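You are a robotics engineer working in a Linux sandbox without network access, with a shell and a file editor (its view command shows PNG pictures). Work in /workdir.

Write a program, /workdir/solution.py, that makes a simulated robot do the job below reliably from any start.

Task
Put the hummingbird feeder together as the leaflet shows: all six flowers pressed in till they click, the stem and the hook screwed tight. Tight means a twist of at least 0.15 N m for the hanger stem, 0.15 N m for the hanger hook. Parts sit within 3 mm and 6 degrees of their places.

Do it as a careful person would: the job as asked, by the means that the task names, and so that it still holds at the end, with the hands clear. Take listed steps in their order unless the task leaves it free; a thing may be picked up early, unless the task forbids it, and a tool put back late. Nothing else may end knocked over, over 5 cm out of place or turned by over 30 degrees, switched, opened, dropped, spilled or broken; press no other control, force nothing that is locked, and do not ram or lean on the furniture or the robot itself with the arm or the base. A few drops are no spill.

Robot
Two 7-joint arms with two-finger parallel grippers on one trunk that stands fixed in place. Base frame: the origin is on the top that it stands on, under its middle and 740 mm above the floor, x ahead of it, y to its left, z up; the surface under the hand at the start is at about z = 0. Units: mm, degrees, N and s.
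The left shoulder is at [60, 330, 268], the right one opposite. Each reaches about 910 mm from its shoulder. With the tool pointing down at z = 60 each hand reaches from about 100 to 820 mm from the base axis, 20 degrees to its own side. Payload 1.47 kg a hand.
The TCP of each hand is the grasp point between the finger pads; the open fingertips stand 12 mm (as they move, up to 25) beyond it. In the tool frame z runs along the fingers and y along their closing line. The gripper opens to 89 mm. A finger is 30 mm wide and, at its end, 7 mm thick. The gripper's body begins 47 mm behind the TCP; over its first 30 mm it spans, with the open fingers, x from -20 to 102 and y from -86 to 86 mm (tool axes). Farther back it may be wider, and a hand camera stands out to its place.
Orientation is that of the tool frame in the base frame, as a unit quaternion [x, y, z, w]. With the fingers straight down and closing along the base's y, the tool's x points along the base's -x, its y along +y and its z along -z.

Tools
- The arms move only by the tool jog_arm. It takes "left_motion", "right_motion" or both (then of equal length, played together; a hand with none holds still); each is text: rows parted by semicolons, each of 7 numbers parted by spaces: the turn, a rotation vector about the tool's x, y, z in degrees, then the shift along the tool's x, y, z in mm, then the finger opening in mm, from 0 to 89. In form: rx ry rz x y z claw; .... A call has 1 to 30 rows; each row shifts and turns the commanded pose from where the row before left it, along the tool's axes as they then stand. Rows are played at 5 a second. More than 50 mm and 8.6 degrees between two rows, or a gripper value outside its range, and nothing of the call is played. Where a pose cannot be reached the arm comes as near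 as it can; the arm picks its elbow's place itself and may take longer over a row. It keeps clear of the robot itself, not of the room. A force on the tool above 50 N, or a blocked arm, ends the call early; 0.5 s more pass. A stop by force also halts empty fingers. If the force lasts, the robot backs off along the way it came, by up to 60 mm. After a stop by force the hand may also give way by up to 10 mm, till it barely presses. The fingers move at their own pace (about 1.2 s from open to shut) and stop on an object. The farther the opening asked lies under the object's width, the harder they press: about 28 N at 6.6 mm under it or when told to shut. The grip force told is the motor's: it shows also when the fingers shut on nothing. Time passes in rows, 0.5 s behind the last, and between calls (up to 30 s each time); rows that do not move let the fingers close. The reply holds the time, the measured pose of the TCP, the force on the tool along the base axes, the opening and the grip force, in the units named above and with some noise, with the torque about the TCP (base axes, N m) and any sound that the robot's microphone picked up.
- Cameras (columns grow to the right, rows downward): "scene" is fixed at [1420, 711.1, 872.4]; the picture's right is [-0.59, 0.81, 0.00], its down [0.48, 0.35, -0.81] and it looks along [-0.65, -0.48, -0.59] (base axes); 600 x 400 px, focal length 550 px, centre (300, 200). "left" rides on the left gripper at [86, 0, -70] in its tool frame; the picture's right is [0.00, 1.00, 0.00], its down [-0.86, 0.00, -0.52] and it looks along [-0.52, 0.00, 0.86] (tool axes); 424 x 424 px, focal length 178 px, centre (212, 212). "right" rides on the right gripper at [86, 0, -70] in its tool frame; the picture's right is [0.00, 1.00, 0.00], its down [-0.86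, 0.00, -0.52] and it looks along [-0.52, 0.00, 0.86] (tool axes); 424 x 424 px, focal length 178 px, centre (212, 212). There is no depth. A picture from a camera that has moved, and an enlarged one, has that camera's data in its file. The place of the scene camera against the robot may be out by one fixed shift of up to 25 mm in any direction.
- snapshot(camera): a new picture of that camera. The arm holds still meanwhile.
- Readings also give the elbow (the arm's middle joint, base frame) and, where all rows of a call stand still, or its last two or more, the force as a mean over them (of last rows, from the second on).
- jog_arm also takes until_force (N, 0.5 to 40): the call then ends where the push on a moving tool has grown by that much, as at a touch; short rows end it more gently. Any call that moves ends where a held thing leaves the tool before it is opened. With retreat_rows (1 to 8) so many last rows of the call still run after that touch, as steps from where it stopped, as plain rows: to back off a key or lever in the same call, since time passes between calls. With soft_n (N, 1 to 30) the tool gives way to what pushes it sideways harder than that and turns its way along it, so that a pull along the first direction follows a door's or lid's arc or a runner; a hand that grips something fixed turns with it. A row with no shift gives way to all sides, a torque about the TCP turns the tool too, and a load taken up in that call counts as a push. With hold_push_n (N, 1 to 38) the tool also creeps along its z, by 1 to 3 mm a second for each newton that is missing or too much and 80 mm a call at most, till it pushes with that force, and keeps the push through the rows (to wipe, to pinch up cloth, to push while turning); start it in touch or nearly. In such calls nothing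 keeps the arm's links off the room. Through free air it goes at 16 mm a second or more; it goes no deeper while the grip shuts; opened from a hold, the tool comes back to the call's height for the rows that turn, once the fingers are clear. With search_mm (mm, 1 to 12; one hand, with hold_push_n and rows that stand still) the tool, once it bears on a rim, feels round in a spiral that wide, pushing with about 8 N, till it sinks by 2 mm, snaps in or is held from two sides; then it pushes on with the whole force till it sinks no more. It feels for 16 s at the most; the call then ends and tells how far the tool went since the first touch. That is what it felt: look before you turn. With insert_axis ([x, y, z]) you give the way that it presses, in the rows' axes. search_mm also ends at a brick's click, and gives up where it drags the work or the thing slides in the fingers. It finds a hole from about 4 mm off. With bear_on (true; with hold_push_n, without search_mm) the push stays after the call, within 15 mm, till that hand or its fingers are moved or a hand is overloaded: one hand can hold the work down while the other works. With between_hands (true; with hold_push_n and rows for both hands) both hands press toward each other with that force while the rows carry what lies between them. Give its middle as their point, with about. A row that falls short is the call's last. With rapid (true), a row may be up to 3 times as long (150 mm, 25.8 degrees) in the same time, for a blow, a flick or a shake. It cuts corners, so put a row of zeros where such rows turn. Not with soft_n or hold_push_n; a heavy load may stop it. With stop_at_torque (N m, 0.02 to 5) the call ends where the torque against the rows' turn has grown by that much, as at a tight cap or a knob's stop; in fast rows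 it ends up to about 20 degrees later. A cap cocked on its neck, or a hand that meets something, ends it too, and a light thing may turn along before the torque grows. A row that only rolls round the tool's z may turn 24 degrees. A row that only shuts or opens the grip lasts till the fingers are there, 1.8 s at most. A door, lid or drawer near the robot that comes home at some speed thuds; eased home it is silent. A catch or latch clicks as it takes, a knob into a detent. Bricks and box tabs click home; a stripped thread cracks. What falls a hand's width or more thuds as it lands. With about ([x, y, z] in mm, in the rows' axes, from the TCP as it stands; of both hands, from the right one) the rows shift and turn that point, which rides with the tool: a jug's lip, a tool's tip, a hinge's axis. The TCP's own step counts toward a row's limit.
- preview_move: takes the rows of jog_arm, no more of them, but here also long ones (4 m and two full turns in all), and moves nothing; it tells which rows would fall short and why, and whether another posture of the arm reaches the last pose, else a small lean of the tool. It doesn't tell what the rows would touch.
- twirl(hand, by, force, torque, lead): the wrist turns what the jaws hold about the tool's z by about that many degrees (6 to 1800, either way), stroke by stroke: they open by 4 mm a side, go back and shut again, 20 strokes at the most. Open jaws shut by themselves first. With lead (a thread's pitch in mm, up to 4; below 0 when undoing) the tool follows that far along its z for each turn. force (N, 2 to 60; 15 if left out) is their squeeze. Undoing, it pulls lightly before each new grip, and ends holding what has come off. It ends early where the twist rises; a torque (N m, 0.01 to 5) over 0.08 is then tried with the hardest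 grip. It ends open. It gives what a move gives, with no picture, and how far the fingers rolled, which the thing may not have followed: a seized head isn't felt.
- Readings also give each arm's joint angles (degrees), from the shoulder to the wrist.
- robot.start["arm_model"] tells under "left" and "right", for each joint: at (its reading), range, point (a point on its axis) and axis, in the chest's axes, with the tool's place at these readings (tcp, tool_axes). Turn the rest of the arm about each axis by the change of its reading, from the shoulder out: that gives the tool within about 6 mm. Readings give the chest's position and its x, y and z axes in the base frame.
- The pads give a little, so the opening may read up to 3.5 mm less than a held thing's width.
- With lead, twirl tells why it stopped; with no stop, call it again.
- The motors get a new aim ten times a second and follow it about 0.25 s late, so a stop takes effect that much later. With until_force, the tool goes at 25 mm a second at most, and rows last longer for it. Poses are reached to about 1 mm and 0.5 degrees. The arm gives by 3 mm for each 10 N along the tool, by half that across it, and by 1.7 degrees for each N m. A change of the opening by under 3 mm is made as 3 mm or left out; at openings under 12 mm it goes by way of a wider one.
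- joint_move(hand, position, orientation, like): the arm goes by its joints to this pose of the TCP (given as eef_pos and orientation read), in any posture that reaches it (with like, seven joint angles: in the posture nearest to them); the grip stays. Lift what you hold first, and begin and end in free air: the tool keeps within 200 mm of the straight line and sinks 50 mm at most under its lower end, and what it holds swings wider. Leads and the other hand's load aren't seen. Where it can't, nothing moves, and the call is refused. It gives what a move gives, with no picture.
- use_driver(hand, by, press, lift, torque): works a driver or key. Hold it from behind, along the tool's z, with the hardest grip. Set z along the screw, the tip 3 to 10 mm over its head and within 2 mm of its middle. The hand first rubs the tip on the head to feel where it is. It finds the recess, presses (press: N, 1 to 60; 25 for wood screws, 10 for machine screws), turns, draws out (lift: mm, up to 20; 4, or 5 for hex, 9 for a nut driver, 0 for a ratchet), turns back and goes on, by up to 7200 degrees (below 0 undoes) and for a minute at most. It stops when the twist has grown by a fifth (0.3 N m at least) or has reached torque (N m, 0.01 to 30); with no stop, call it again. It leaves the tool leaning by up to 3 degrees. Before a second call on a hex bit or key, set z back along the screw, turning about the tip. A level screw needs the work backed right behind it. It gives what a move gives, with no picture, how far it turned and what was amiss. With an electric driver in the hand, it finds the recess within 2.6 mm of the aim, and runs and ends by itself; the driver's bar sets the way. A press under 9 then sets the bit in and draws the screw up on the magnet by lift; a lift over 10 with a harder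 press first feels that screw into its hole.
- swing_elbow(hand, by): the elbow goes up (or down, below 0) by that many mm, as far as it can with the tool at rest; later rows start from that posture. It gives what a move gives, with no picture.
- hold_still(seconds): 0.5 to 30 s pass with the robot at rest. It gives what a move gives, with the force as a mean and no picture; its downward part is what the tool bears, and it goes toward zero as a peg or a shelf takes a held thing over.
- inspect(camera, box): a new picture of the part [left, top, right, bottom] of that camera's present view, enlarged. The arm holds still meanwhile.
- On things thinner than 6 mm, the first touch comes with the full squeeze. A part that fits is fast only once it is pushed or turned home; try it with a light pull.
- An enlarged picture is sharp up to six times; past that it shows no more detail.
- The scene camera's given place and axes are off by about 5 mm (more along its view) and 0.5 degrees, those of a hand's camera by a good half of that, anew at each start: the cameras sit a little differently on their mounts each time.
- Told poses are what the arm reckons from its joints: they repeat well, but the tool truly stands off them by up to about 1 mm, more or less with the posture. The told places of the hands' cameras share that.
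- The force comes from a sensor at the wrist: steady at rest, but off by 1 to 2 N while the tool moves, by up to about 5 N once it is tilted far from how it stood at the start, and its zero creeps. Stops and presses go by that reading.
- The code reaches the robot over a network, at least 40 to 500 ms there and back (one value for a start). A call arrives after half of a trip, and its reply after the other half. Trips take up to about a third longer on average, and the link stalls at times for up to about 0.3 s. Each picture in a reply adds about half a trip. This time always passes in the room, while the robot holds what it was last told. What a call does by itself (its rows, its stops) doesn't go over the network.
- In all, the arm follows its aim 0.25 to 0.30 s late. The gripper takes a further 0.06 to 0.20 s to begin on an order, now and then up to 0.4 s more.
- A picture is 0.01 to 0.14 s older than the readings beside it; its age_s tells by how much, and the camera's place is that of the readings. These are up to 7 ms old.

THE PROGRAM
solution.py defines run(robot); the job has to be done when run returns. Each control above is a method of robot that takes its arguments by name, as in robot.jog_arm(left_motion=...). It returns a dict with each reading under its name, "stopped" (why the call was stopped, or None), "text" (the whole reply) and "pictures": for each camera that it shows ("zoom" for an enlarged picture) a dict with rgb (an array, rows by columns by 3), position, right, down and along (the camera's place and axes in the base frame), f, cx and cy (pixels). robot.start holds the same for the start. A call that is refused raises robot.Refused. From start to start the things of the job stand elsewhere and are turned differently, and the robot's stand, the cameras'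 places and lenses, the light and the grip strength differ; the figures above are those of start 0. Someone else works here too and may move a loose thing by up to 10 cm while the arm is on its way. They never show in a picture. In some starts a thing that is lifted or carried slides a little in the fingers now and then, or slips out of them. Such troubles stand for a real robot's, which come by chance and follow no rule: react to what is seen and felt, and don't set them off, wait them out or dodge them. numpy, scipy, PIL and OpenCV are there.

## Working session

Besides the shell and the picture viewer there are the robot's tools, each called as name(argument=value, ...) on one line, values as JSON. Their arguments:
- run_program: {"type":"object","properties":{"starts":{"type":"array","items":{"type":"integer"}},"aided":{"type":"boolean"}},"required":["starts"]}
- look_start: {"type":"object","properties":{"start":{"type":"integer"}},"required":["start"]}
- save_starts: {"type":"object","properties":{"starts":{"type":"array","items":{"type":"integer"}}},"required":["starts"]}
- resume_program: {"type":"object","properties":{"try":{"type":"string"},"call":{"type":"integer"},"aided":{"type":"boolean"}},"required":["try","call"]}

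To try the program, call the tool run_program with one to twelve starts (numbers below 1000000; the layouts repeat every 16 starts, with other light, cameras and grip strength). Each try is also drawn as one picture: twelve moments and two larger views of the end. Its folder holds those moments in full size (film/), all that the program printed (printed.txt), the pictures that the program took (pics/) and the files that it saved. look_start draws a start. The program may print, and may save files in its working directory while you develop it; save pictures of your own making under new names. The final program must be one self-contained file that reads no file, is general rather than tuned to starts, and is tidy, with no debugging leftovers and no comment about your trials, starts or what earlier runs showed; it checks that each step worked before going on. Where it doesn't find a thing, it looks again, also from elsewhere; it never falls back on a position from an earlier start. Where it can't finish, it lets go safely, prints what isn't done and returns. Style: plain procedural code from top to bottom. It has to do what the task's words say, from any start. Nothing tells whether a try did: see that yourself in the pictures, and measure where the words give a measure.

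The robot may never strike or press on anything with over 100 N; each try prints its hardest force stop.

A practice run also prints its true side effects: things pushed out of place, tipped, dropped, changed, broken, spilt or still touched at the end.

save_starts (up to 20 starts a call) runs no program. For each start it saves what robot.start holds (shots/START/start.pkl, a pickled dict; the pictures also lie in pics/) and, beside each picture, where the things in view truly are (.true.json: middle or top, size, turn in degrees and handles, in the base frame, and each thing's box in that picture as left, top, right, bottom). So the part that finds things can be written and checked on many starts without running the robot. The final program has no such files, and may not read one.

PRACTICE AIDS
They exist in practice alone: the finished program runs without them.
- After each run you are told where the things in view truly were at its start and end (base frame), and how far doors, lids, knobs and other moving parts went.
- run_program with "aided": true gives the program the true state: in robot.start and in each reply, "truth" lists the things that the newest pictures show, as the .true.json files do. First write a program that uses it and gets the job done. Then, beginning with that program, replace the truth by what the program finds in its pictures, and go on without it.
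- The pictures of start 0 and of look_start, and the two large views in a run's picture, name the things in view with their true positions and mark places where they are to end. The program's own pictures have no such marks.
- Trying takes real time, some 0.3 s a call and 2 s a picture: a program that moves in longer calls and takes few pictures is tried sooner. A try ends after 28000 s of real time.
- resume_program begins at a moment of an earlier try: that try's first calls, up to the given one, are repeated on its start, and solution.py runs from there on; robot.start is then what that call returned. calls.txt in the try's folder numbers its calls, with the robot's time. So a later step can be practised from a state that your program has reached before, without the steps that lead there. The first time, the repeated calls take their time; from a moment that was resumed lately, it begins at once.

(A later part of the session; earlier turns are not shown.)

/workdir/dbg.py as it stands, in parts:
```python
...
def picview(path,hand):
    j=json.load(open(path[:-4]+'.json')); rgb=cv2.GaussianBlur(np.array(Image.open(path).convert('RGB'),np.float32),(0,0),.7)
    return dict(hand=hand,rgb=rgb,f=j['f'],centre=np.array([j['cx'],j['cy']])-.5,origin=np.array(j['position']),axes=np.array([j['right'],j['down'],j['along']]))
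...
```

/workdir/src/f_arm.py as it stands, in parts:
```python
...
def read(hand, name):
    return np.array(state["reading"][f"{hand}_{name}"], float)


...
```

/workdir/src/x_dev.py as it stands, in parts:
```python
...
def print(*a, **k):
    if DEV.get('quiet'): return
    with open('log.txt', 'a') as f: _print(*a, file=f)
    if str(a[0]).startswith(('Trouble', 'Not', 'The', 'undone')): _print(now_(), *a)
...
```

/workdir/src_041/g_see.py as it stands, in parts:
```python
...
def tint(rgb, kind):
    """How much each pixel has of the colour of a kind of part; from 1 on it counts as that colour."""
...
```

```bash
cd /workdir && sed -n '/== .*screw_hook_on/,$p' runs/042_start170/log.txt | cut -c1-220 | head -120
```

```text
== [c490 t948] screw_hook_on
   [c495 t957] locate right d076 cover [504.4, -39.5, 27.2] tilt 0.0 agree 0.93 moved [-0. -0.  0.] TRUE d=[-0.6  0.5 -4. ] tilt 0 
   [c507 t990] pick left (5.6, -96, -8, 3) w 21.6 hd 106 tl 7 d078 hook [558.2, 220.7, 22.6] tilt 100.9 agree 0.91 moved [-0.7  0.1  0.1] 
   [c508 t990] measure_held d079 hook agree 0.88 shift(tool) [ 0.  -0.3 -0.3] axis change 0.9 w 21.6 TRUE d=[-1.   2.   0.3] tilt 101 
   [c514 t1006] measure_held d080 hook agree 0.88 shift(tool) [-0.  -0.1 -0.1] axis change 0.5 w 21.6 TRUE d=[-0.   1.  -2.7] tilt 30 
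   [c522 t1018] measure_held d081 hook agree 0.81 shift(tool) [ 0.2 -0.1 -0.4] axis change 0.8 w 4.8 TRUE d=[-0.1  0.2 -1.6] tilt 30 
   [c525 t1027] hand_over  
   [c527 t1031] measure_held d082 hook agree 0.78 shift(tool) [-0.3  0.2 -0. ] axis change 0.3 w 4.8 TRUE d=[ 1.2 -0.3 -0.8] tilt 2 
   [c528 t1031] find_stud d083 stud [504.1, -39.3, 164.7] tilt 0.0 agree 0.90 moved [-0.3  0.2  0. ] 
   [c531 t1038] borne 0.00 z 215.2 j7 -149 
     stop [c533 t1041] stopped in row 5 (righ force [505.3 -39.1 208.3] F [0.9, -0.7, -0.2] Tz -0.02
   [c533 t1041] lower [504.1 -39.3 164.7] depth 1.8 hd -176 tl 1 
   [c535 t1051] twist by 300 z 206.6 j7 145 F [-1.1  0.3  3.3] T [-0.03, 0.06, 0.02] w 4.8 
   [c537 t1055] borne 0.10 z 212.2 j7 145 
   [c545 t1073] borne 0.00 z 216.3 j7 -145 
   [c547 t1076] lower [504.1 -39.3 164.7] depth 2.9 hd 180 tl 1 
   [c549 t1086] twist by 300 z 206.1 j7 150 F [1.9 0.4 4.4] T [-0.11, 0.13, 0.01] w 4.8 
   [c551 t1090] borne -0.40 z 209.0 j7 150 
   [c559 t1108] borne 0.10 z 213.6 j7 -145 
     stop [c561 t1112] stopped in row 5 (righ force [505.4 -38.9 206.4] F [0.4, -0.8, 0.4] Tz -0.01
   [c561 t1112] lower [505.4 -39.3 164.7] depth 3.7 hd 180 tl 1 
   [c563 t1122] twist by 300 z 205.4 j7 149 F [2.  0.2 4.2] T [-0.11, 0.15, 0.01] w 4.8 
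   [c565 t1125] borne -0.20 z 208.8 j7 149 
   [c573 t1143] borne -0.30 z 214.6 j7 -145 
     stop [c575 t1148] stopped in row 5 (righ force [503.1 -38.1 205.6] F [0.8, -0.3, 0.2] Tz -0.01
   [c575 t1148] lower [504.1 -38.  164.7] depth 4.5 hd 180 tl 1 
   [c577 t1158] twist by 300 z 204.7 j7 150 F [ 1.6 -0.1  4. ] T [-0.11, 0.18, 0.01] w 4.8 
   [c579 t1162] borne -0.10 z 209.5 j7 150 
   [c587 t1180] borne 0.00 z 215.9 j7 -144 
   [c589 t1184] lower [502.8 -39.3 164.7] depth 5.2 hd 179 tl 1 
   [c591 t1193] twist by 300 z 203.9 j7 150 F [ 1.2 -1.2  3.5] T [-0.11, 0.2, 0.02] w 4.8 
   [c593 t1197] borne 0.40 z 208.9 j7 150 
   [c601 t1215] borne -0.10 z 216.7 j7 -145 
   [c603 t1218] lower [504.1 -40.6 164.7] depth 6.1 hd 179 tl 1 
   [c605 t1228] twist by 300 z 203.2 j7 148 F [-1.1 -0.9  4.6] T [-0.13, 0.22, 0.12] w 4.8 
   [c607 t1232] borne -0.10 z 208.1 j7 149 
   [c615 t1250] borne -0.10 z 215.9 j7 -144 
   [c617 t1253] lower [505.7 -37.7 164.7] depth 4.9 hd 179 tl 1 
   [c619 t1263] twist by 300 z 203.4 j7 150 F [-1.5 -1.   4.2] T [0.04, 0.25, 0.15] w 5.1 
   [c621 t1267] borne -0.30 z 208.7 j7 150 
   [c629 t1285] borne -0.10 z 217.0 j7 -144 
   [c631 t1288] lower [502.6 -37.7 164.7] depth 6.0 hd 179 tl 1 
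   [c633 t1298] twist by 300 z 203.2 j7 148 F [-1.2 -1.3  4. ] T [0.14, 0.18, 0.09] w 4.8 
   [c635 t1302] borne 0.00 z 207.9 j7 149 
   [c643 t1320] borne 0.00 z 215.9 j7 -145 
   [c645 t1323] lower [502.6 -40.8 164.7] depth 5.2 hd 178 tl 1 
   [c647 t1333] twist by 300 z 203.0 j7 148 F [-2.1 -0.3  3.8] T [0.21, 0.09, 0.11] w 4.8 
   [c649 t1337] borne -0.10 z 209.0 j7 149 
   [c657 t1355] borne -0.20 z 216.4 j7 -144 
   [c659 t1358] lower [505.7 -40.8 164.7] depth 4.2 hd 177 tl 1 
   [c661 t1369] twist by 300 z 203.1 j7 149 F [-0.9  1.7  2.1] T [0.03, 0.29, -0.02] w 4.8 
   [c663 t1373] borne -0.20 z 209.5 j7 149 
Trouble: the thread of the hook does not catch.
    [c667 t1379] free_hands 3
     stop [c669 t1386] stopped in row 7 (righ t hand): the force on the tool passed its limit at 50 N (the readings are from after the stop); the commanded pose is now the measured one [456.6 198.5 209.4] F [-0.5, -0.9, 
Trouble: the right hand was stopped: stopped in row 7 (right hand): the force on the tool passed its limit at 50 N (the readings are from after the stop); the commanded pose is now the measured one.
    [c669 t1386] free_hands 4
     stop [c671 t1389] stopped in row 3 (righ t hand): the force on the tool passed its limit at 68 N (the readings are from after the stop); the commanded pose is now the measured one [458.4 202.4 210.4] F [-1.1, -1.9, 
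Trouble: the right hand was stopped: stopped in row 3 (right hand): the force on the tool passed its limit at 68 N (the readings are from after the stop); the commanded pose is now the measured one.
    [c671 t1389] free_hands 5
     stop [c673 t1392] stopped in row 3 (righ t hand): the force on the tool passed its limit at 70 N (the readings are from after the stop); the commanded pose is now the measured one [458.6 202.9 210.4] F [-1.4, -2.4, 
Trouble: the right hand was stopped: stopped in row 3 (right hand): the force on the tool passed its limit at 70 N (the readings are from after the stop); the commanded pose is now the measured one.
    [c673 t1392] free_hands 6
     stop [c675 t1394] stopped in row 2 (righ t hand): the force on the tool passed its limit at 77 N (the readings are from after the stop); the commanded pose is now the measured one [458.1 203.1 210.1] F [-1.8, -2.5, 
Trouble: the right hand was stopped: stopped in row 2 (right hand): the force on the tool passed its limit at 77 N (the readings are from after the stop); the commanded pose is now the measured one.
    [c675 t1394] free_hands 7
     stop [c677 t1397] stopped in row 2 (righ t hand): the force on the tool passed its limit at 71 N (the readings are from after the stop); the commanded pose is now the measured one [457.7 202.3 209.5] F [-2.1, -2.7, 
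Trouble: the right hand was stopped: stopped in row 2 (right hand): the force on the tool passed its limit at 71 N (the readings are from after the stop); the commanded pose is now the measured one.
    [c677 t1397] free_hands 8
     stop [c679 t1400] stopped in row 2 (righ t hand): the force on the tool passed its limit at 70 N (the readings are from after the stop); the commanded pose is now the measured one [457.5 202.4 209.3] F [-1.9, -2.6, 
Trouble: the right hand was stopped: stopped in row 2 (right hand): the force on the tool passed its limit at 70 N (the readings are from after the stop); the commanded pose is now the measured one.
    [c679 t1400] free_hands 9
     stop [c681 t1403] stopped in row 2 (righ t hand): the force on the tool passed its limit at 78 N (the readings are from after the stop); the commanded pose is now the measured one [457.6 202.8 209.2] F [-2.0, -2.4, 
Trouble: the right hand was stopped: stopped in row 2 (right hand): the force on the tool passed its limit at 78 N (the readings are from after the stop); the commanded pose is now the measured one.
    [c681 t1403] free_hands 10
     stop [c683 t1406] stopped in row 2 (righ t hand): the force on the tool passed its limit at 71 N (the readings are from after the stop); the commanded pose is now the measured one [458.1 203.  209.3] F [-2.0, -2.0, 
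Trouble: the right hand was stopped: stopped in row 2 (right hand): the force on the tool passed its limit at 71 N (the readings are from after the stop); the commanded pose is now the measured one.
    [c683 t1406] free_hands 11
     stop [c685 t1409] stopped in row 3 (righ t hand): the force on the tool passed its limit at 81 N (the readings are from after the stop); the commanded pose is now the measured one [458.2 203.4 209.3] F [-1.8, -2.3, 
Trouble: the right hand was stopped: stopped in row 3 (right hand): the force on the tool passed its limit at 81 N (the readings are from after the stop); the commanded pose is now the measured one.
== [c685 t1409] free_hands
    [c685 t1409] free_hands 12
     stop [c687 t1412] stopped in row 3 (righ t hand): the force on the tool passed its limit at 70 N (the readings are from after the stop); the commanded pose is now the measured one [458.3 203.3 209.4] F [-1.7, -1.5, 
Trouble: the right hand was stopped: stopped in row 3 (right hand): the force on the tool passed its limit at 70 N (the readings are from after the stop); the commanded pose is now the measured one.
    [c687 t1412] free_hands 13
     stop [c689 t1414] stopped in row 3 (righ t hand): the force on the tool passed its limit at 70 N (the readings are from after the stop); the commanded pose is now the measured one [458.4 203.3 209.4] F [-1.8, -1.3, 
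Trouble: the right hand was stopped: stopped in row 3 (right hand): the force on the tool passed its limit at 70 N (the readings are from after the stop); the commanded pose is now the measured one.
== [c689 t1414] lower_and_let_go
     stop [c690 t1416] stopped in row 2 (righ force [458.7 203.5 209.6] F [-0.7, -0.3, -2.3] Tz 0.0
Not done: screw the hook tight.
```

View /workdir/runs/042_start170/film.png

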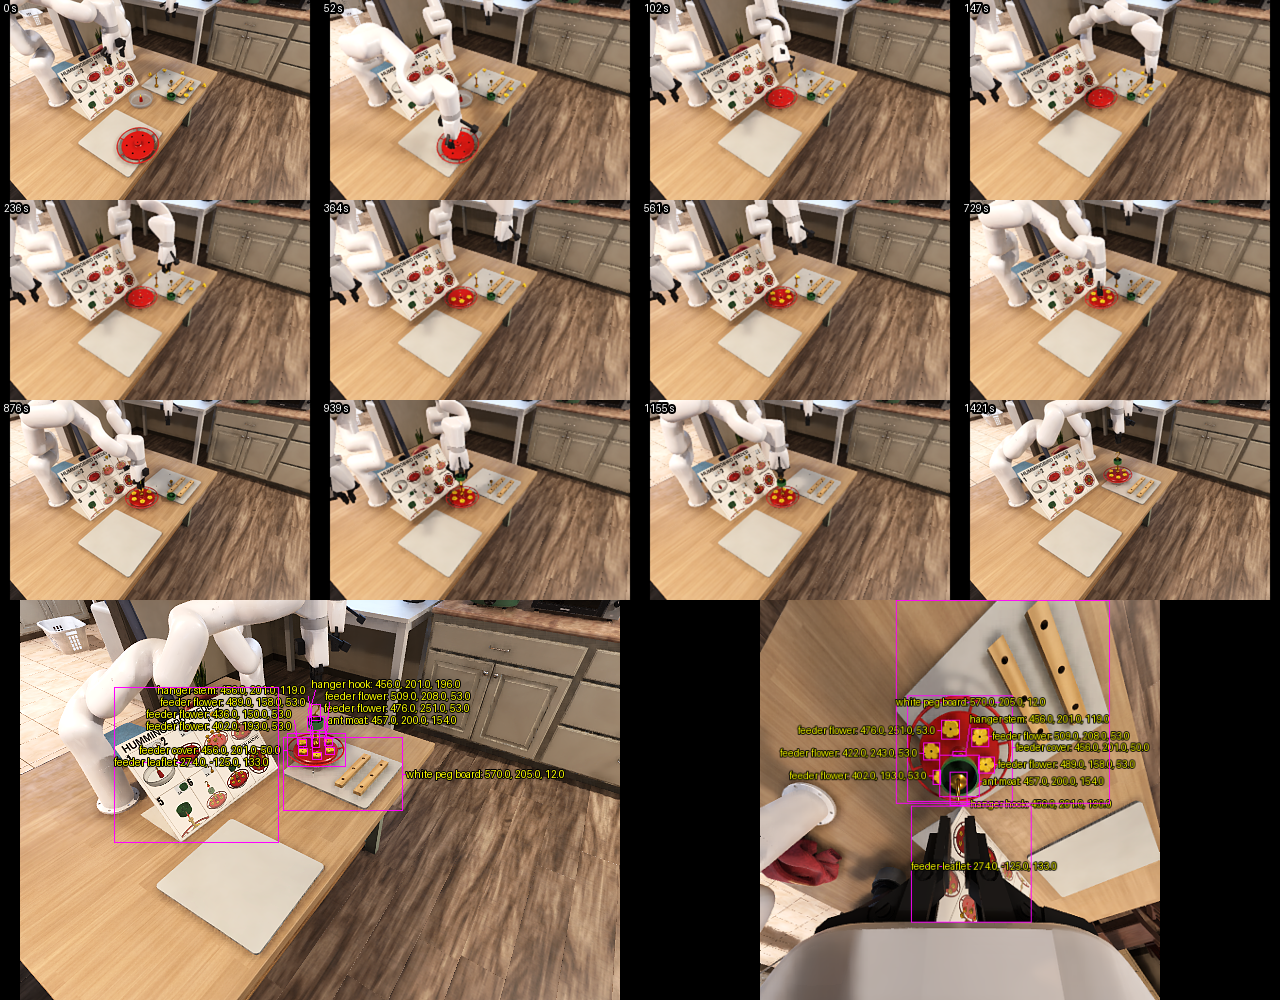

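```bash
cd /workdir; ls runs/042_start170/pics | tail -50; sed -n 530,552p runs/042_start170/calls.txt; cat src/g_see.py; cat mont.py
```

```text
571_zoom.json
571_zoom.png
577_zoom.json
577_zoom.png
578_zoom.json
578_zoom.png
583_zoom.json
583_zoom.png
584_zoom.json
584_zoom.png
595_right.json
595_right.png
597_right.json
597_right.png
609_right.json
609_right.png
611_right.json
611_right.png
624_right.json
624_right.png
626_right.json
626_right.png
639_right.json
639_right.png
641_right.json
641_right.png
653_right.json
653_right.png
655_right.json
655_right.png
668_right.json
668_right.png
670_right.json
670_right.png
682_right.json
682_right.png
684_right.json
684_right.png
697_right.json
697_right.png
699_right.json
699_right.png
711_right.json
711_right.png
713_right.json
713_right.png
726_right.json
726_right.png
728_right.json
728_right.png
530 1036.3 s jog_arm
531 1037.7 s hold_still
532 1039.0 s jog_arm
533 1041.0 s jog_arm
534 1047.9 s jog_arm
535 1050.7 s jog_arm
536 1053.6 s jog_arm
537 1055.1 s hold_still
538 1055.5 s snapshot
539 1058.0 s jog_arm
540 1058.4 s snapshot
541 1060.9 s jog_arm
542 1062.3 s jog_arm
543 1069.2 s jog_arm
544 1071.8 s jog_arm
545 1073.2 s hold_still
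546 1074.6 s jog_arm
547 1076.5 s jog_arm
548 1083.4 s jog_arm
549 1086.1 s jog_arm
550 1088.2 s jog_arm
551 1089.7 s hold_still
552 1090.1 s snapshot


# ---------------------------------------------------------------- pictures

def mounted(view):
    """Set the place of a hand's picture from the tool's pose and the camera's measured seat."""
    T, error = view["tool"], state["mount"][view["hand"]]
    view["origin"] = apply(T, CAMERA_PLACE + error[:3])
    view["axes"] = CAMERA_AXES @ (T[:3, :3] @ turn(error[3:])).T
    return view


def as_view(hand, picture):
    rgb = cv2.GaussianBlur((picture["rgb"] / state["white"][hand]).astype(np.float32), (0, 0), 0.7)
    centre = np.array([picture["cx"], picture["cy"]]) - 0.5
    return mounted({"hand": hand, "tool": tool(hand), "rgb": rgb, "f": picture["f"], "centre": centre})


def snapshot(hand):
    return as_view(hand, command("snapshot", camera=hand)["pictures"][hand])


def close_up(hand, point, size):
    """An enlarged picture, `size` millimetres across, of the place round a point."""
    view = as_view(hand, state["robot"].start["pictures"][hand])
    half = np.clip(size / 2 * scale_at(view, point), 35, 211)
    middle = np.clip(project(view, point), half, 2 * view["centre"] - half)
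    box = np.round(np.concatenate([middle - half, middle + half])).astype(int).tolist()
    return as_view(hand, command("inspect", camera=hand, box=box)["pictures"]["zoom"])


def tint(rgb, kind):
    """How much each pixel has of the colour of a kind of part; from 1 on it counts as that colour."""
    r, g, b = np.moveaxis(rgb + 3, -1, 0)
    if kind == "moat":
        return np.log(g / np.maximum(r, 0.9 * b)) / 0.25
    red = np.log(r / np.maximum(g, b)) / 0.75
    if kind == "cover":
        return red
    golden = np.log(g / b) / 0.69 * (g < 1.15 * r) * (r > 20)
    return np.maximum(red, golden) if kind == "dish" else golden


def blobs(mask):
    """Labels of the connected parts of a mask, and for each its number, middle and area."""
    count, labels, stats, middles = cv2.connectedComponentsWithStats(mask.astype(np.uint8))
    return labels, [(k, middles[k], stats[k, 4]) for k in range(1, count)]


def cover_holes(view):
    """Pixels of the middles of the holes through the cover."""
    scale = view["scale"]
    redness = np.clip(view["rgb"][..., 0] - view["rgb"][..., 1:].max(2), 0, 255).astype(np.uint8)
    around = cv2.medianBlur(redness, int(20 * scale) | 1)
    labels, gaps = blobs((redness < 0.4 * around) & (around > 25))
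    found = []
    for k, middle, area in gaps:
        if 15 < area / scale ** 2 < 160 and within(view, middle, 6 * scale):
            spread = np.sqrt(np.linalg.eigvalsh(np.cov(np.nonzero(labels == k))))
            if area > 0.93 * 4 * np.pi * spread.prod() and 6 < 4 * spread[1] / scale < 15:
                found.append(middle)
    return found


def flower_eyes(view, mask):
    """Pixels of the dark middles of flowers."""
    scale = view["scale"]
    light = np.minimum(view["rgb"].max(2), 255).astype(np.uint8)
    dark = mask & (light < 0.55 * cv2.medianBlur(light, int(8 * scale) | 1)) & (tint(view["rgb"], "flower") < 1.2)
    return [middle for _, middle, area in blobs(dark)[1] if 3 < area / scale ** 2 < 26]


def disc(view, size):
    return cv2.getStructuringElement(cv2.MORPH_ELLIPSE, (int(size * view["scale"]) | 1,) * 2)


def coloured(view, tints, gap):
    """Where a picture has a colour, without specks and with gaps under `gap` square millimetres filled."""
    mask = cv2.morphologyEx((tints > 1).astype(np.uint8), cv2.MORPH_CLOSE, disc(view, 1))
    mask = cv2.morphologyEx(mask, cv2.MORPH_OPEN, disc(view, 1)) > 0
    labels, gaps = blobs(~mask)
    return mask | np.isin(labels, [k for k, _, area in gaps if area < gap * view["scale"] ** 2])


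def prepared(view, kind, point, skip=None, margin=1):
    """A picture with the maps that the fit of a part near a point needs.

    The hand counts as hiding things, and so do other parts than `skip` that could be mistaken for it.
    """
    view = dict(view, scale=scale_at(view, point), tint=tint(view["rgb"], kind))
    mask = coloured(view, view["tint"], 2500 if kind == "moat" else 150)
    hidden = (view["rgb"].max(2) < 60) & (np.ptp(view["rgb"], axis=2) < 14) & ~mask
    hidden[max(0, int(view["centre"][1] + 0.69 * view["f"])):] = True
    for part in state["parts"]:
        if part is not skip and part["kind"] in (("moat",) if kind == "moat" else GOLDEN):
            hidden |= cv2.dilate(silhouette(view, SHAPES[part["kind"]], part["pose"])[0], disc(view, 2 * margin)) > 0
    marks = flower_eyes(view, mask) if kind == "flower" else []
    if kind == "cover":
        golden = (tint(view["rgb"], "flower") > 1) & (view["tint"] < 1) | (tint(view["rgb"], "moat") > 1)
        golden = cv2.morphologyEx(coloured(view, 2 * golden, 150).astype(np.uint8), cv2.MORPH_CLOSE, disc(view, 12))
        labels, patches = blobs(golden)
        view["heads"] = [middle for _, middle, area in patches if area > 350 * view["scale"] ** 2]
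        others = np.isin(labels, [k for k, _, area in patches if area > 150 * view["scale"] ** 2]).astype(np.uint8)
        others = cv2.dilate(others, disc(view, 3))
        hidden |= others > 0
        marks = [pixel for pixel in cover_holes(view) if not sample(others, [[pixel]])]
    return dict(view, mask=mask & ~hidden, hidden=hidden.astype(np.float32), marks=marks)


def middle_of(part):
    return apply(part["pose"], MIDDLES[part["kind"]])


def portrait(hand, part):
    """A prepared close picture of a part where it is thought to be."""
    size = np.linalg.norm(np.ptp(np.vstack(SHAPES[part["kind"]]), axis=0)) + 25
    return prepared(close_up(hand, middle_of(part), size), part["kind"], middle_of(part), part)


def viewpoint(hand, point, offset, roll=0, tilts=(0, 12, 24, 36, 48, 60, -12, -24)):
    """A pose of a hand at which a point lies at `offset` in its tool frame, tilted no more than it must be."""
    blocks = obstacles()
    for share, tilt in product((1, 0.6), tilts):
        R = aim(bearing(point - shoulder(hand)), tilt) @ turn(UP * roll * share)
        T = pose(point - R @ offset, R)
        if distances(apply(T, laden_points(hand)), blocks).min() > 10 and workable(hand, T, blocks):
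            return T
    return None


def look_from(hand, *view):
    T = viewpoint(hand, *view)
    if T is None:
        raise RuntimeError(f"the {hand} hand cannot look there")
    park(OTHER[hand])
    travel(hand, T)
import sys
from PIL import Image
out=sys.argv[1]; cols=int(sys.argv[2]); fs=sys.argv[3:]
ims=[Image.open(f).convert('RGB') for f in fs]
w=max(i.width for i in ims);h=max(i.height for i in ims)
M=Image.new('RGB',(w*cols,h*((len(ims)+cols-1)//cols)))
for k,i in enumerate(ims): M.paste(i,((k%cols)*w,(k//cols)*h))
M.save(out); print(M.size,[i.size for i in ims])
```

```bash
cd /workdir && cat src/d_fit.py; cat src/a_head.py src/b_geom.py; cat off.py dbg.py
```

```text
# ---------------------------------------------------------------- fitting shapes to pictures

def project(view, points):
    local = (np.asarray(points, float) - view["origin"]) @ view["axes"].T
    return view["f"] * local[..., :2] / local[..., 2:] + view["centre"]


def ray(view, pixels):
    flat = (np.asarray(pixels, float) - view["centre"]) / view["f"]
    return np.concatenate([flat, np.ones_like(flat[..., :1])], -1) @ view["axes"]


def at_height(view, pixels, z):
    direction = ray(view, pixels)
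    return view["origin"] + direction * (z - view["origin"][2]) / direction[..., 2:]


def scale_at(view, point):
    """Pixels per millimetre at a point."""
    return view["f"] / ((point - view["origin"]) @ view["axes"][2])


def sample(image, pixels):
    pixels = np.ascontiguousarray(pixels, np.float32)
    return cv2.remap(image, pixels, None, cv2.INTER_LINEAR, borderMode=cv2.BORDER_REPLICATE)


def within(view, pixels, margin=0):
    height, width = view["rgb"].shape[:2]
    return ((pixels >= margin) & (pixels <= [width - 1 - margin, height - 1 - margin])).all(-1)


def silhouette(view, pieces, T):
    """Mask of a shape, and the hull of each of its convex pieces."""
    mask = np.zeros(view["rgb"].shape[:2], np.uint8)
    hulls = []
    for piece in pieces:
        points = apply(T, piece)
        if ((points - view["origin"]) @ view["axes"][2]).min() < 10:
            continue
        pixels = np.clip(project(view, points), -5000, 5000)
        order = cv2.convexHull(pixels.astype(np.float32), returnPoints=False)[:, 0]
        cv2.fillConvexPoly(mask, np.round(pixels[order] * 16).astype(np.int32), 1, shift=4)
        order = np.append(order, order[0])
        hulls.append((piece[order], pixels[order]))
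    return mask, hulls


def outline(view, pieces, T):
    """Points on the outline of a shape: in its own frame, as pixels, and their normals."""
    mask, hulls = silhouette(view, pieces, T)
    found = [np.zeros((1, 5))]
    for points, pixels in hulls:
        sides = np.diff(pixels, axis=0)
        lengths = np.linalg.norm(sides, axis=1) + 1e-9
        ends = np.cumsum(lengths)
        along = np.arange(0, ends[-1], 4.0)
        k = np.searchsorted(ends, along)
        back = ((ends[k] - along) / lengths[k])[:, None]
        normals = sides[k, ::-1] * [1, -1] / lengths[k, None]
        found.append(np.hstack([points[k] * back + points[k + 1] * (1 - back), normals]))
    points, normals = np.hsplit(np.vstack(found), [3])
    pixels = project(view, apply(T, points))
    keep = within(view, pixels, 4) & (sample(mask, (pixels + 2.5 * normals)[None])[0] == 0)
    keep[0] = False
    return points[keep], pixels[keep], normals[keep]


def find_edges(view, pixels, normals, reach):
    """Along each normal, the offset to the outermost place where the part's tint ends, and whether it does."""
    room = int(reach * view["scale"]) + 6
    steps = np.arange(-room, room + 1)
    lines = pixels[:, None] + normals[:, None] * steps[:, None]
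    tints = sample(view["tint"], lines)
    inside, outside = tints[:, :-6], tints[:, 6:]
    change = np.linalg.norm(np.diff(sample(view["rgb"], lines), axis=1), axis=2)
    sharp = change[:, 2:-3] + change[:, 3:-2]
    peak = sharp >= ndimage.maximum_filter1d(sharp, 5, axis=1)
    ends = peak & (inside > (1.0 if reach > 2 else 0.6)) & (outside < 0.85) & (inside - outside > 0.33)
    k = 2 * room - 3 - ends[:, ::-1].argmax(1)
    rows = np.arange(len(k))
    near = k[:, None] + np.arange(-3, 3)
    weight = change[rows[:, None], near] ** 3 + 1e-9
    offsets = (weight * (steps[near] + 0.5)).sum(1) / weight.sum(1)
    hidden = sample(view["hidden"], lines)[rows, k + 3] > 0
    return offsets, ends.any(1) & ~hidden & within(view, lines[rows, k], 3)


def sight_planes(view, pixel):
    """Normals of two planes that meet in the line of sight through a pixel."""
    return np.column_stack([np.eye(2), (view["centre"] - pixel) / view["f"]]) @ view["axes"]


def intersect(views, pixels):
    planes = [sight_planes(view, pixel) for view, pixel in zip(views, pixels)]
    levels = [plane @ view["origin"] for view, plane in zip(views, planes)]
    return np.linalg.lstsq(np.vstack(planes), np.concatenate(levels), rcond=None)[0]


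def sighted_marks(view, kind, T, reach):
    """The marks of a part (holes, a flower's eye) that a picture shows: their numbers and pixels."""
    found = {}
    if angle(T[:3, 2], view["origin"] - T[:3, 3]) < 65:
        for k, mark in enumerate(MARKS.get(kind, [])):
            for pixel in view["marks"]:
                if np.linalg.norm(pixel - project(view, apply(T, mark))) < reach * view["scale"]:
                    found[k] = pixel
    return found


def observations(view, kind, T, reach):
    """Points of a part, each with a plane through the camera that it should lie in, its miss and a weight."""
    points, pixels, normals = outline(view, SHAPES[kind], T)
    planes, weights = np.zeros((0, 3)), np.zeros(0)
    if len(points):
        offsets, good = find_edges(view, pixels, normals, reach)
        flat = (pixels + normals * offsets[:, None] - view["centre"]) / view["f"]
        planes = np.column_stack([normals, -(normals * flat).sum(1)]) @ view["axes"]
        points, planes, weights = points[good], planes[good], np.full(good.sum(), 300 / len(good))
    for k, pixel in sighted_marks(view, kind, T, reach + 2).items():
        points = np.vstack([points, MARKS[kind][k], MARKS[kind][k]])
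        planes, weights = np.vstack([planes, sight_planes(view, pixel)]), np.append(weights, [80, 80])
    points, planes = apply(T, points), planes / np.linalg.norm(planes, axis=1, keepdims=True)
    miss = ((points - view["origin"]) * planes).sum(1)
    return points, planes, miss, weights / (1 + (miss / max(0.25, reach / 2 - 0.3)) ** 2)


def refine(views, kind, T, spread=LOOSE, frame=np.eye(3), reach=5, calibrate=False):
    """Move a part until its outline and marks lie where the pictures show them.

    `spread` is how far it may be off along and about the axes of `frame`.
    With `calibrate`, the seat of the hand's camera is corrected along with it.
    """
    axes = np.kron(np.eye(2), frame)
    prior = np.diag(np.repeat([0, 0, 1.0 ** -2, 0.12 ** -2], 3))
    prior[:6, :6] = axes @ np.diag(np.power(spread, -2.0)) @ axes.T
    count = 12 if calibrate else 6
    moved = np.zeros(12)
    for width in np.maximum(reach * 0.75 ** np.arange(10), 1):
        pivot = apply(T, MIDDLES[kind])
        normal, pull = prior.copy(), -prior @ moved
        for view in views:
            points, planes, miss, weights = observations(view, kind, T, width)
            R = view["tool"][:3, :3]
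            J = np.hstack([planes, np.radians(np.cross(points - pivot, planes)),
                           -planes @ R, np.radians(np.cross(planes, points - view["origin"])) @ R])
            normal += J.T @ (J * weights[:, None])
            pull -= J.T @ (weights * miss)
        step = np.linalg.solve(normal[:count, :count], pull[:count])
        moved[:count] += step
        T = pose(pivot + step[:3], turn(step[3:6])) @ shifted(T, -pivot)
        if calibrate:
            state["mount"][views[0]["hand"]] += step[6:]
            views = [mounted(view) for view in views]
    return T


def agreement(views, kind, T):
    """How well a part at a pose covers its colour in the pictures, from 0 to 1."""
    shares = []
    for view in views:
        shape = silhouette(view, SHAPES[kind], T)[0]
        around = cv2.dilate(shape, np.ones((int(8 * view["scale"]) | 1,) * 2, np.uint8)) > 0
        either = ((shape > 0) | (view["mask"] & around)) & (view["hidden"] == 0)
        shares.append((view["mask"] & (shape > 0)).sum() / max(either.sum(), 0.3 * shape.sum(), 1))
    return float(np.mean(shares))


def lying_ways(kind):
    """Orientations in which a part may have come to rest."""
    leans, rolls = {"flower": ((0, 58, 90, 180), (0, 36)), "hook": ((0, 98), range(0, 360, 45)),
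                    "moat": ((0, 25, 90, 180), (0,)), "stem": ((0, 15, 92), (0,))}[kind]
    return [turn(UP * way) @ turn([0, lean, 0]) @ turn(UP * roll) for lean in leans for roll in rolls
            for way in range(0, 360 if lean % 180 else 1, 24)]


def coarse(view):
    """A picture at a quarter of its size, with a map that is positive on the colour sought."""
    signs = np.where(view["hidden"] > 0, 0, view["mask"] - 0.5).astype(np.float32)
    return dict(view, f=view["f"] / 4, centre=(view["centre"] - 1.5) / 4, rgb=view["rgb"][::4, ::4],
                signs=cv2.resize(signs, None, fx=0.25, fy=0.25, interpolation=cv2.INTER_AREA))


def identify(views, kind, point):
    """The pose of a part near a point from two close pictures, and how well it agrees with them."""
    small = [coarse(view) for view in views]
    guesses = []
    for R in lying_ways(kind):
        T = pose(point - R @ MIDDLES[kind], R)
        pixels = []
        for view in small:
            shape = silhouette(view, SHAPES[kind], T)[0].astype(np.float32)
            room = int(22 * view["scale"] / 4)
            scores = cv2.matchTemplate(np.pad(view["signs"], room), shape, cv2.TM_CCORR)
            pixels.append(project(view, point) + cv2.minMaxLoc(scores)[3] - room)
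        T = shifted(T, intersect(small, pixels) - point)
        guesses.append((sum((silhouette(view, SHAPES[kind], T)[0] * view["signs"]).sum() for view in small), T))
    guesses = [T for _, T in sorted(guesses, key=lambda guess: -guess[0])]
    on_end = [T for end in (1, -1) for T in [T for T in guesses if T[2, 2] * end > 0.99][:1]]

    def merit(T):
        sunk = max(0, ground(apply(T, MIDDLES[kind])) - lowest(kind, T) - 3)
        return agreement(views, kind, T) + sum(0.04 * len(sighted_marks(view, kind, T, 1)) for view in views) - sunk / 50

    T = max((refine(views, kind, T) for T in on_end + guesses[:4]), key=merit)
    T = max((refine(views, kind, T @ pose(R=turn(UP * roll))) for roll in (0, -24, 24)), key=merit)
    if kind == "flower" and angle(T[:3, 2], -UP) < 18:
        T = refine(views, kind, upright(T @ pose(20 * UP), -UP) @ pose(-20 * UP), (9, 9, 9, 0.02, 0.02, 30))
    return T, agreement(views, kind, T)
"""Puts the hummingbird feeder together: cover, six flowers, stem, ant moat, hook.

Poses are 4 x 4 matrices in the base frame, in millimetres; angles are in degrees.
A step that fails raises RuntimeError; the hands are then freed and the step is tried afresh.
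"""
import heapq
from functools import cache
from itertools import product

import cv2
import numpy as np
from scipy import ndimage
from scipy.spatial.transform import Rotation

UP = np.array([0.0, 0.0, 1.0])
HANDS = ("left", "right")
OTHER = {"left": "right", "right": "left"}
CAMERA_PLACE = np.array([86.0, 0.0, -70.0])
CAMERA_AXES = np.array([[0.0, 1.0, 0.0], [-0.856, 0.0, -0.517], [-0.517, 0.0, 0.856]])

state = {}


# ---------------------------------------------------------------- geometry

def unit(v):
    return v / np.linalg.norm(v)


def wrap(degrees):
    return (degrees + 180) % 360 - 180


def turn(vector):
    """Rotation matrix of a rotation vector in degrees."""
    return cv2.Rodrigues(np.radians(np.asarray(vector, float)))[0]


def turn_vector(R):
    return Rotation.from_matrix(R).as_rotvec(degrees=True)


def angle(a, b):
    return np.degrees(np.arccos(np.clip(unit(a) @ unit(b), -1, 1)))


def bearing(v):
    return np.degrees(np.arctan2(v[1], v[0]))


def span(a, b):
    """Distance between two points, seen from above."""
    return np.hypot(*(a - b)[:2])


def pose(position=(0, 0, 0), R=np.eye(3)):
    T = np.eye(4)
    T[:3, :3], T[:3, 3] = R, position
    return T


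def inverse(T):
    return pose(-T[:3, :3].T @ T[:3, 3], T[:3, :3].T)


def shifted(T, by):
    return pose(T[:3, 3] + by, T[:3, :3])


def apply(T, points):
    return np.asarray(points, float) @ T[:3, :3].T + T[:3, 3]


def aim(heading, tilt=0.0):
    """Tool orientation: camera side toward `heading`, fingers raised that way by `tilt`."""
    return turn(UP * heading) @ turn([0, -tilt, 0]) @ np.diag([1.0, -1.0, -1.0])


def heading_of(T):
    return wrap(bearing(T[:3, 1]) + 90)


def backed(T, by):
    """A tool pose drawn back along its fingers."""
    return shifted(T, -by * T[:3, 2])


def upright(T, way=UP):
    """A pose tipped the shortest way so that its z points up, or another way."""
    return pose(T[:3, 3], Rotation.align_vectors([way], [T[:3, 2]])[0].as_matrix() @ T[:3, :3])
import glob,pickle,time,sys,json
for f in sorted(glob.glob('/workdir/src/[a-x]_*.py')): exec(compile(open(f).read(),f,'exec'))
def load(run):
    log,truth=pickle.load(open(f'/workdir/runs/{run}/log.pkl','rb'))
    return {t:dict(v,rgb=v['rgb'].astype(np.float32),truth=x) for t,v,x in log},truth
def tile(ims,cols,name='v/a.png',size=None):
    ims=[np.clip(i,0,255).astype(np.uint8) for i in ims]
    ims=[np.dstack([i]*3) if i.ndim==2 else i for i in ims]
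    if size: ims=[cv2.resize(i,(size,size*i.shape[0]//i.shape[1]),interpolation=cv2.INTER_AREA) for i in ims]
    h=max(i.shape[0] for i in ims); w=max(i.shape[1] for i in ims); rows=-(-len(ims)//cols)
    out=np.zeros((rows*h,cols*w,3),np.uint8)
    for k,i in enumerate(ims): out[k//cols*h:k//cols*h+i.shape[0],k%cols*w:k%cols*w+i.shape[1]]=i
    Image.fromarray(out).save('/workdir/'+name)
RUNS=sorted(p.split('/')[-2] for p in glob.glob('/workdir/runs/01[89]_*/log.pkl'))
def prep(r):
    L,T=load(r); state.update(white={h:np.ones(3) for h in HANDS},score={},fixtures={},mount={h:np.zeros(6) for h in HANDS})
    balance(L['A']); balance(L['C'])
    for v in L.values(): v['rgb']=(v['rgb']/state['white'][v['hand']]).astype(np.float32)
    try:
        state['mount']['left']=pickle.load(open('/workdir/v/mounts.pkl','rb'))[0][r].copy()
        for v in L.values(): mounted(v)
    except Exception: pass
    return L,T
def draw(v,kind,T):
    im=v['rgb'].copy()
    for q in np.round(outline(v,SHAPES[kind],T)[1]).astype(int): im[q[1]-1:q[1]+1,q[0]-1:q[0]+1]=(0,0,255)
    for q in np.round(v.get('marks',[])).astype(int): im[q[1]-2:q[1]+2,q[0]-2:q[0]+2]=(0,255,255)
    return im
_print0=_print; print=_print; DEV['quiet']=True
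def recs(run):
    f=open(f'/workdir/runs/{run}/views.pkl','rb'); out={}
    while True:
        try: n,tag,kind,T0,T,vs,parts,truth=pickle.load(f)
        except EOFError: return out
        out[n]=dict(tag=tag,kind=kind,T0=T0,T=T,views=[dict(v,rgb=v['rgb'].astype(np.float32)) for v in vs],parts=parts,truth=truth)
exec(open('/workdir/off.py').read())
def at(run,name):
    calls,st,pics=pickle.load(open(f'/workdir/runs/{run}/state_{name}.pkl','rb')); state.clear(); state.update(st); return calls
def picview(path,hand):
    j=json.load(open(path[:-4]+'.json')); rgb=cv2.GaussianBlur(np.array(Image.open(path).convert('RGB'),np.float32),(0,0),.7)
    return dict(hand=hand,rgb=rgb,f=j['f'],centre=np.array([j['cx'],j['cy']])-.5,origin=np.array(j['position']),axes=np.array([j['right'],j['down'],j['along']]))
def survey_views(run):
    fs=[f for f in sorted(glob.glob(f'/workdir/runs/{run}/pics/*.png')) if '/000_' not in f and ('left' in f or 'right' in f)][:4]
    return [picview(f,'left' if 'left' in f else 'right') for f in fs]
```

```bash
cd /workdir && P=runs/042_start170/pics; python3 mont.py v/a.png 4 $P/595_right.png $P/597_right.png $P/609_right.png $P/611_right.png $P/624_right.png $P/626_right.png $P/682_right.png $P/684_right.png; cat > t22.py <<'EOF'
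exec(open('/workdir/dbg.py').read())
fs=sorted(glob.glob('runs/042_start170/pics/*_right.png'))[-20:]
for a,b in zip(fs[::2],fs[1::2]):
    va,vb=picview(a,'right'),picview(b,'right')
    ra,rb=[tint(v['rgb'],'cover')>1 for v in (va,vb)]
    print(a[-13:],va['origin'],vb['origin'],ra.sum(),rb.sum(),'xor %.3f'%((ra^rb).sum()/ra.sum()))
EOF
python3 t22.py
```

```text
(1696, 848) [(424, 424), (424, 424), (424, 424), (424, 424), (424, 424), (424, 424), (424, 424), (424, 424)]
595_right.png [ 464.7 -115.5  280.7] [ 464.9 -115.2  306.4] 11332 10469 xor 0.300
609_right.png [ 457.7 -114.   277.7] [ 457.6 -113.8  303.2] 11732 10863 xor 0.311
624_right.png [ 460.  -113.6  277.2] [ 459.2 -113.6  302.6] 12126 11101 xor 0.316
639_right.png [ 458.3 -113.5  277.8] [ 457.9 -113.3  303.4] 11802 10844 xor 0.315
653_right.png [ 456.5 -114.4  277.5] [ 455.7 -114.1  303.2] 12059 11034 xor 0.307
668_right.png [ 457.6 -114.8  276.4] [ 457.3 -115.3  301.7] 12051 11066 xor 0.316
682_right.png [ 457.7 -111.1  277.1] [ 457.2 -111.7  302.4] 12291 11189 xor 0.324
697_right.png [ 456.1 -112.7  276.7] [ 455.7 -112.9  301.6] 12191 11130 xor 0.313
711_right.png [ 455.7 -115.   277.8] [ 455.2 -115.5  303.2] 12043 11063 xor 0.307
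726_right.png [ 456.1 -114.4  277.6] [ 456.  -114.4  302.8] 12271 11262 xor 0.317
```

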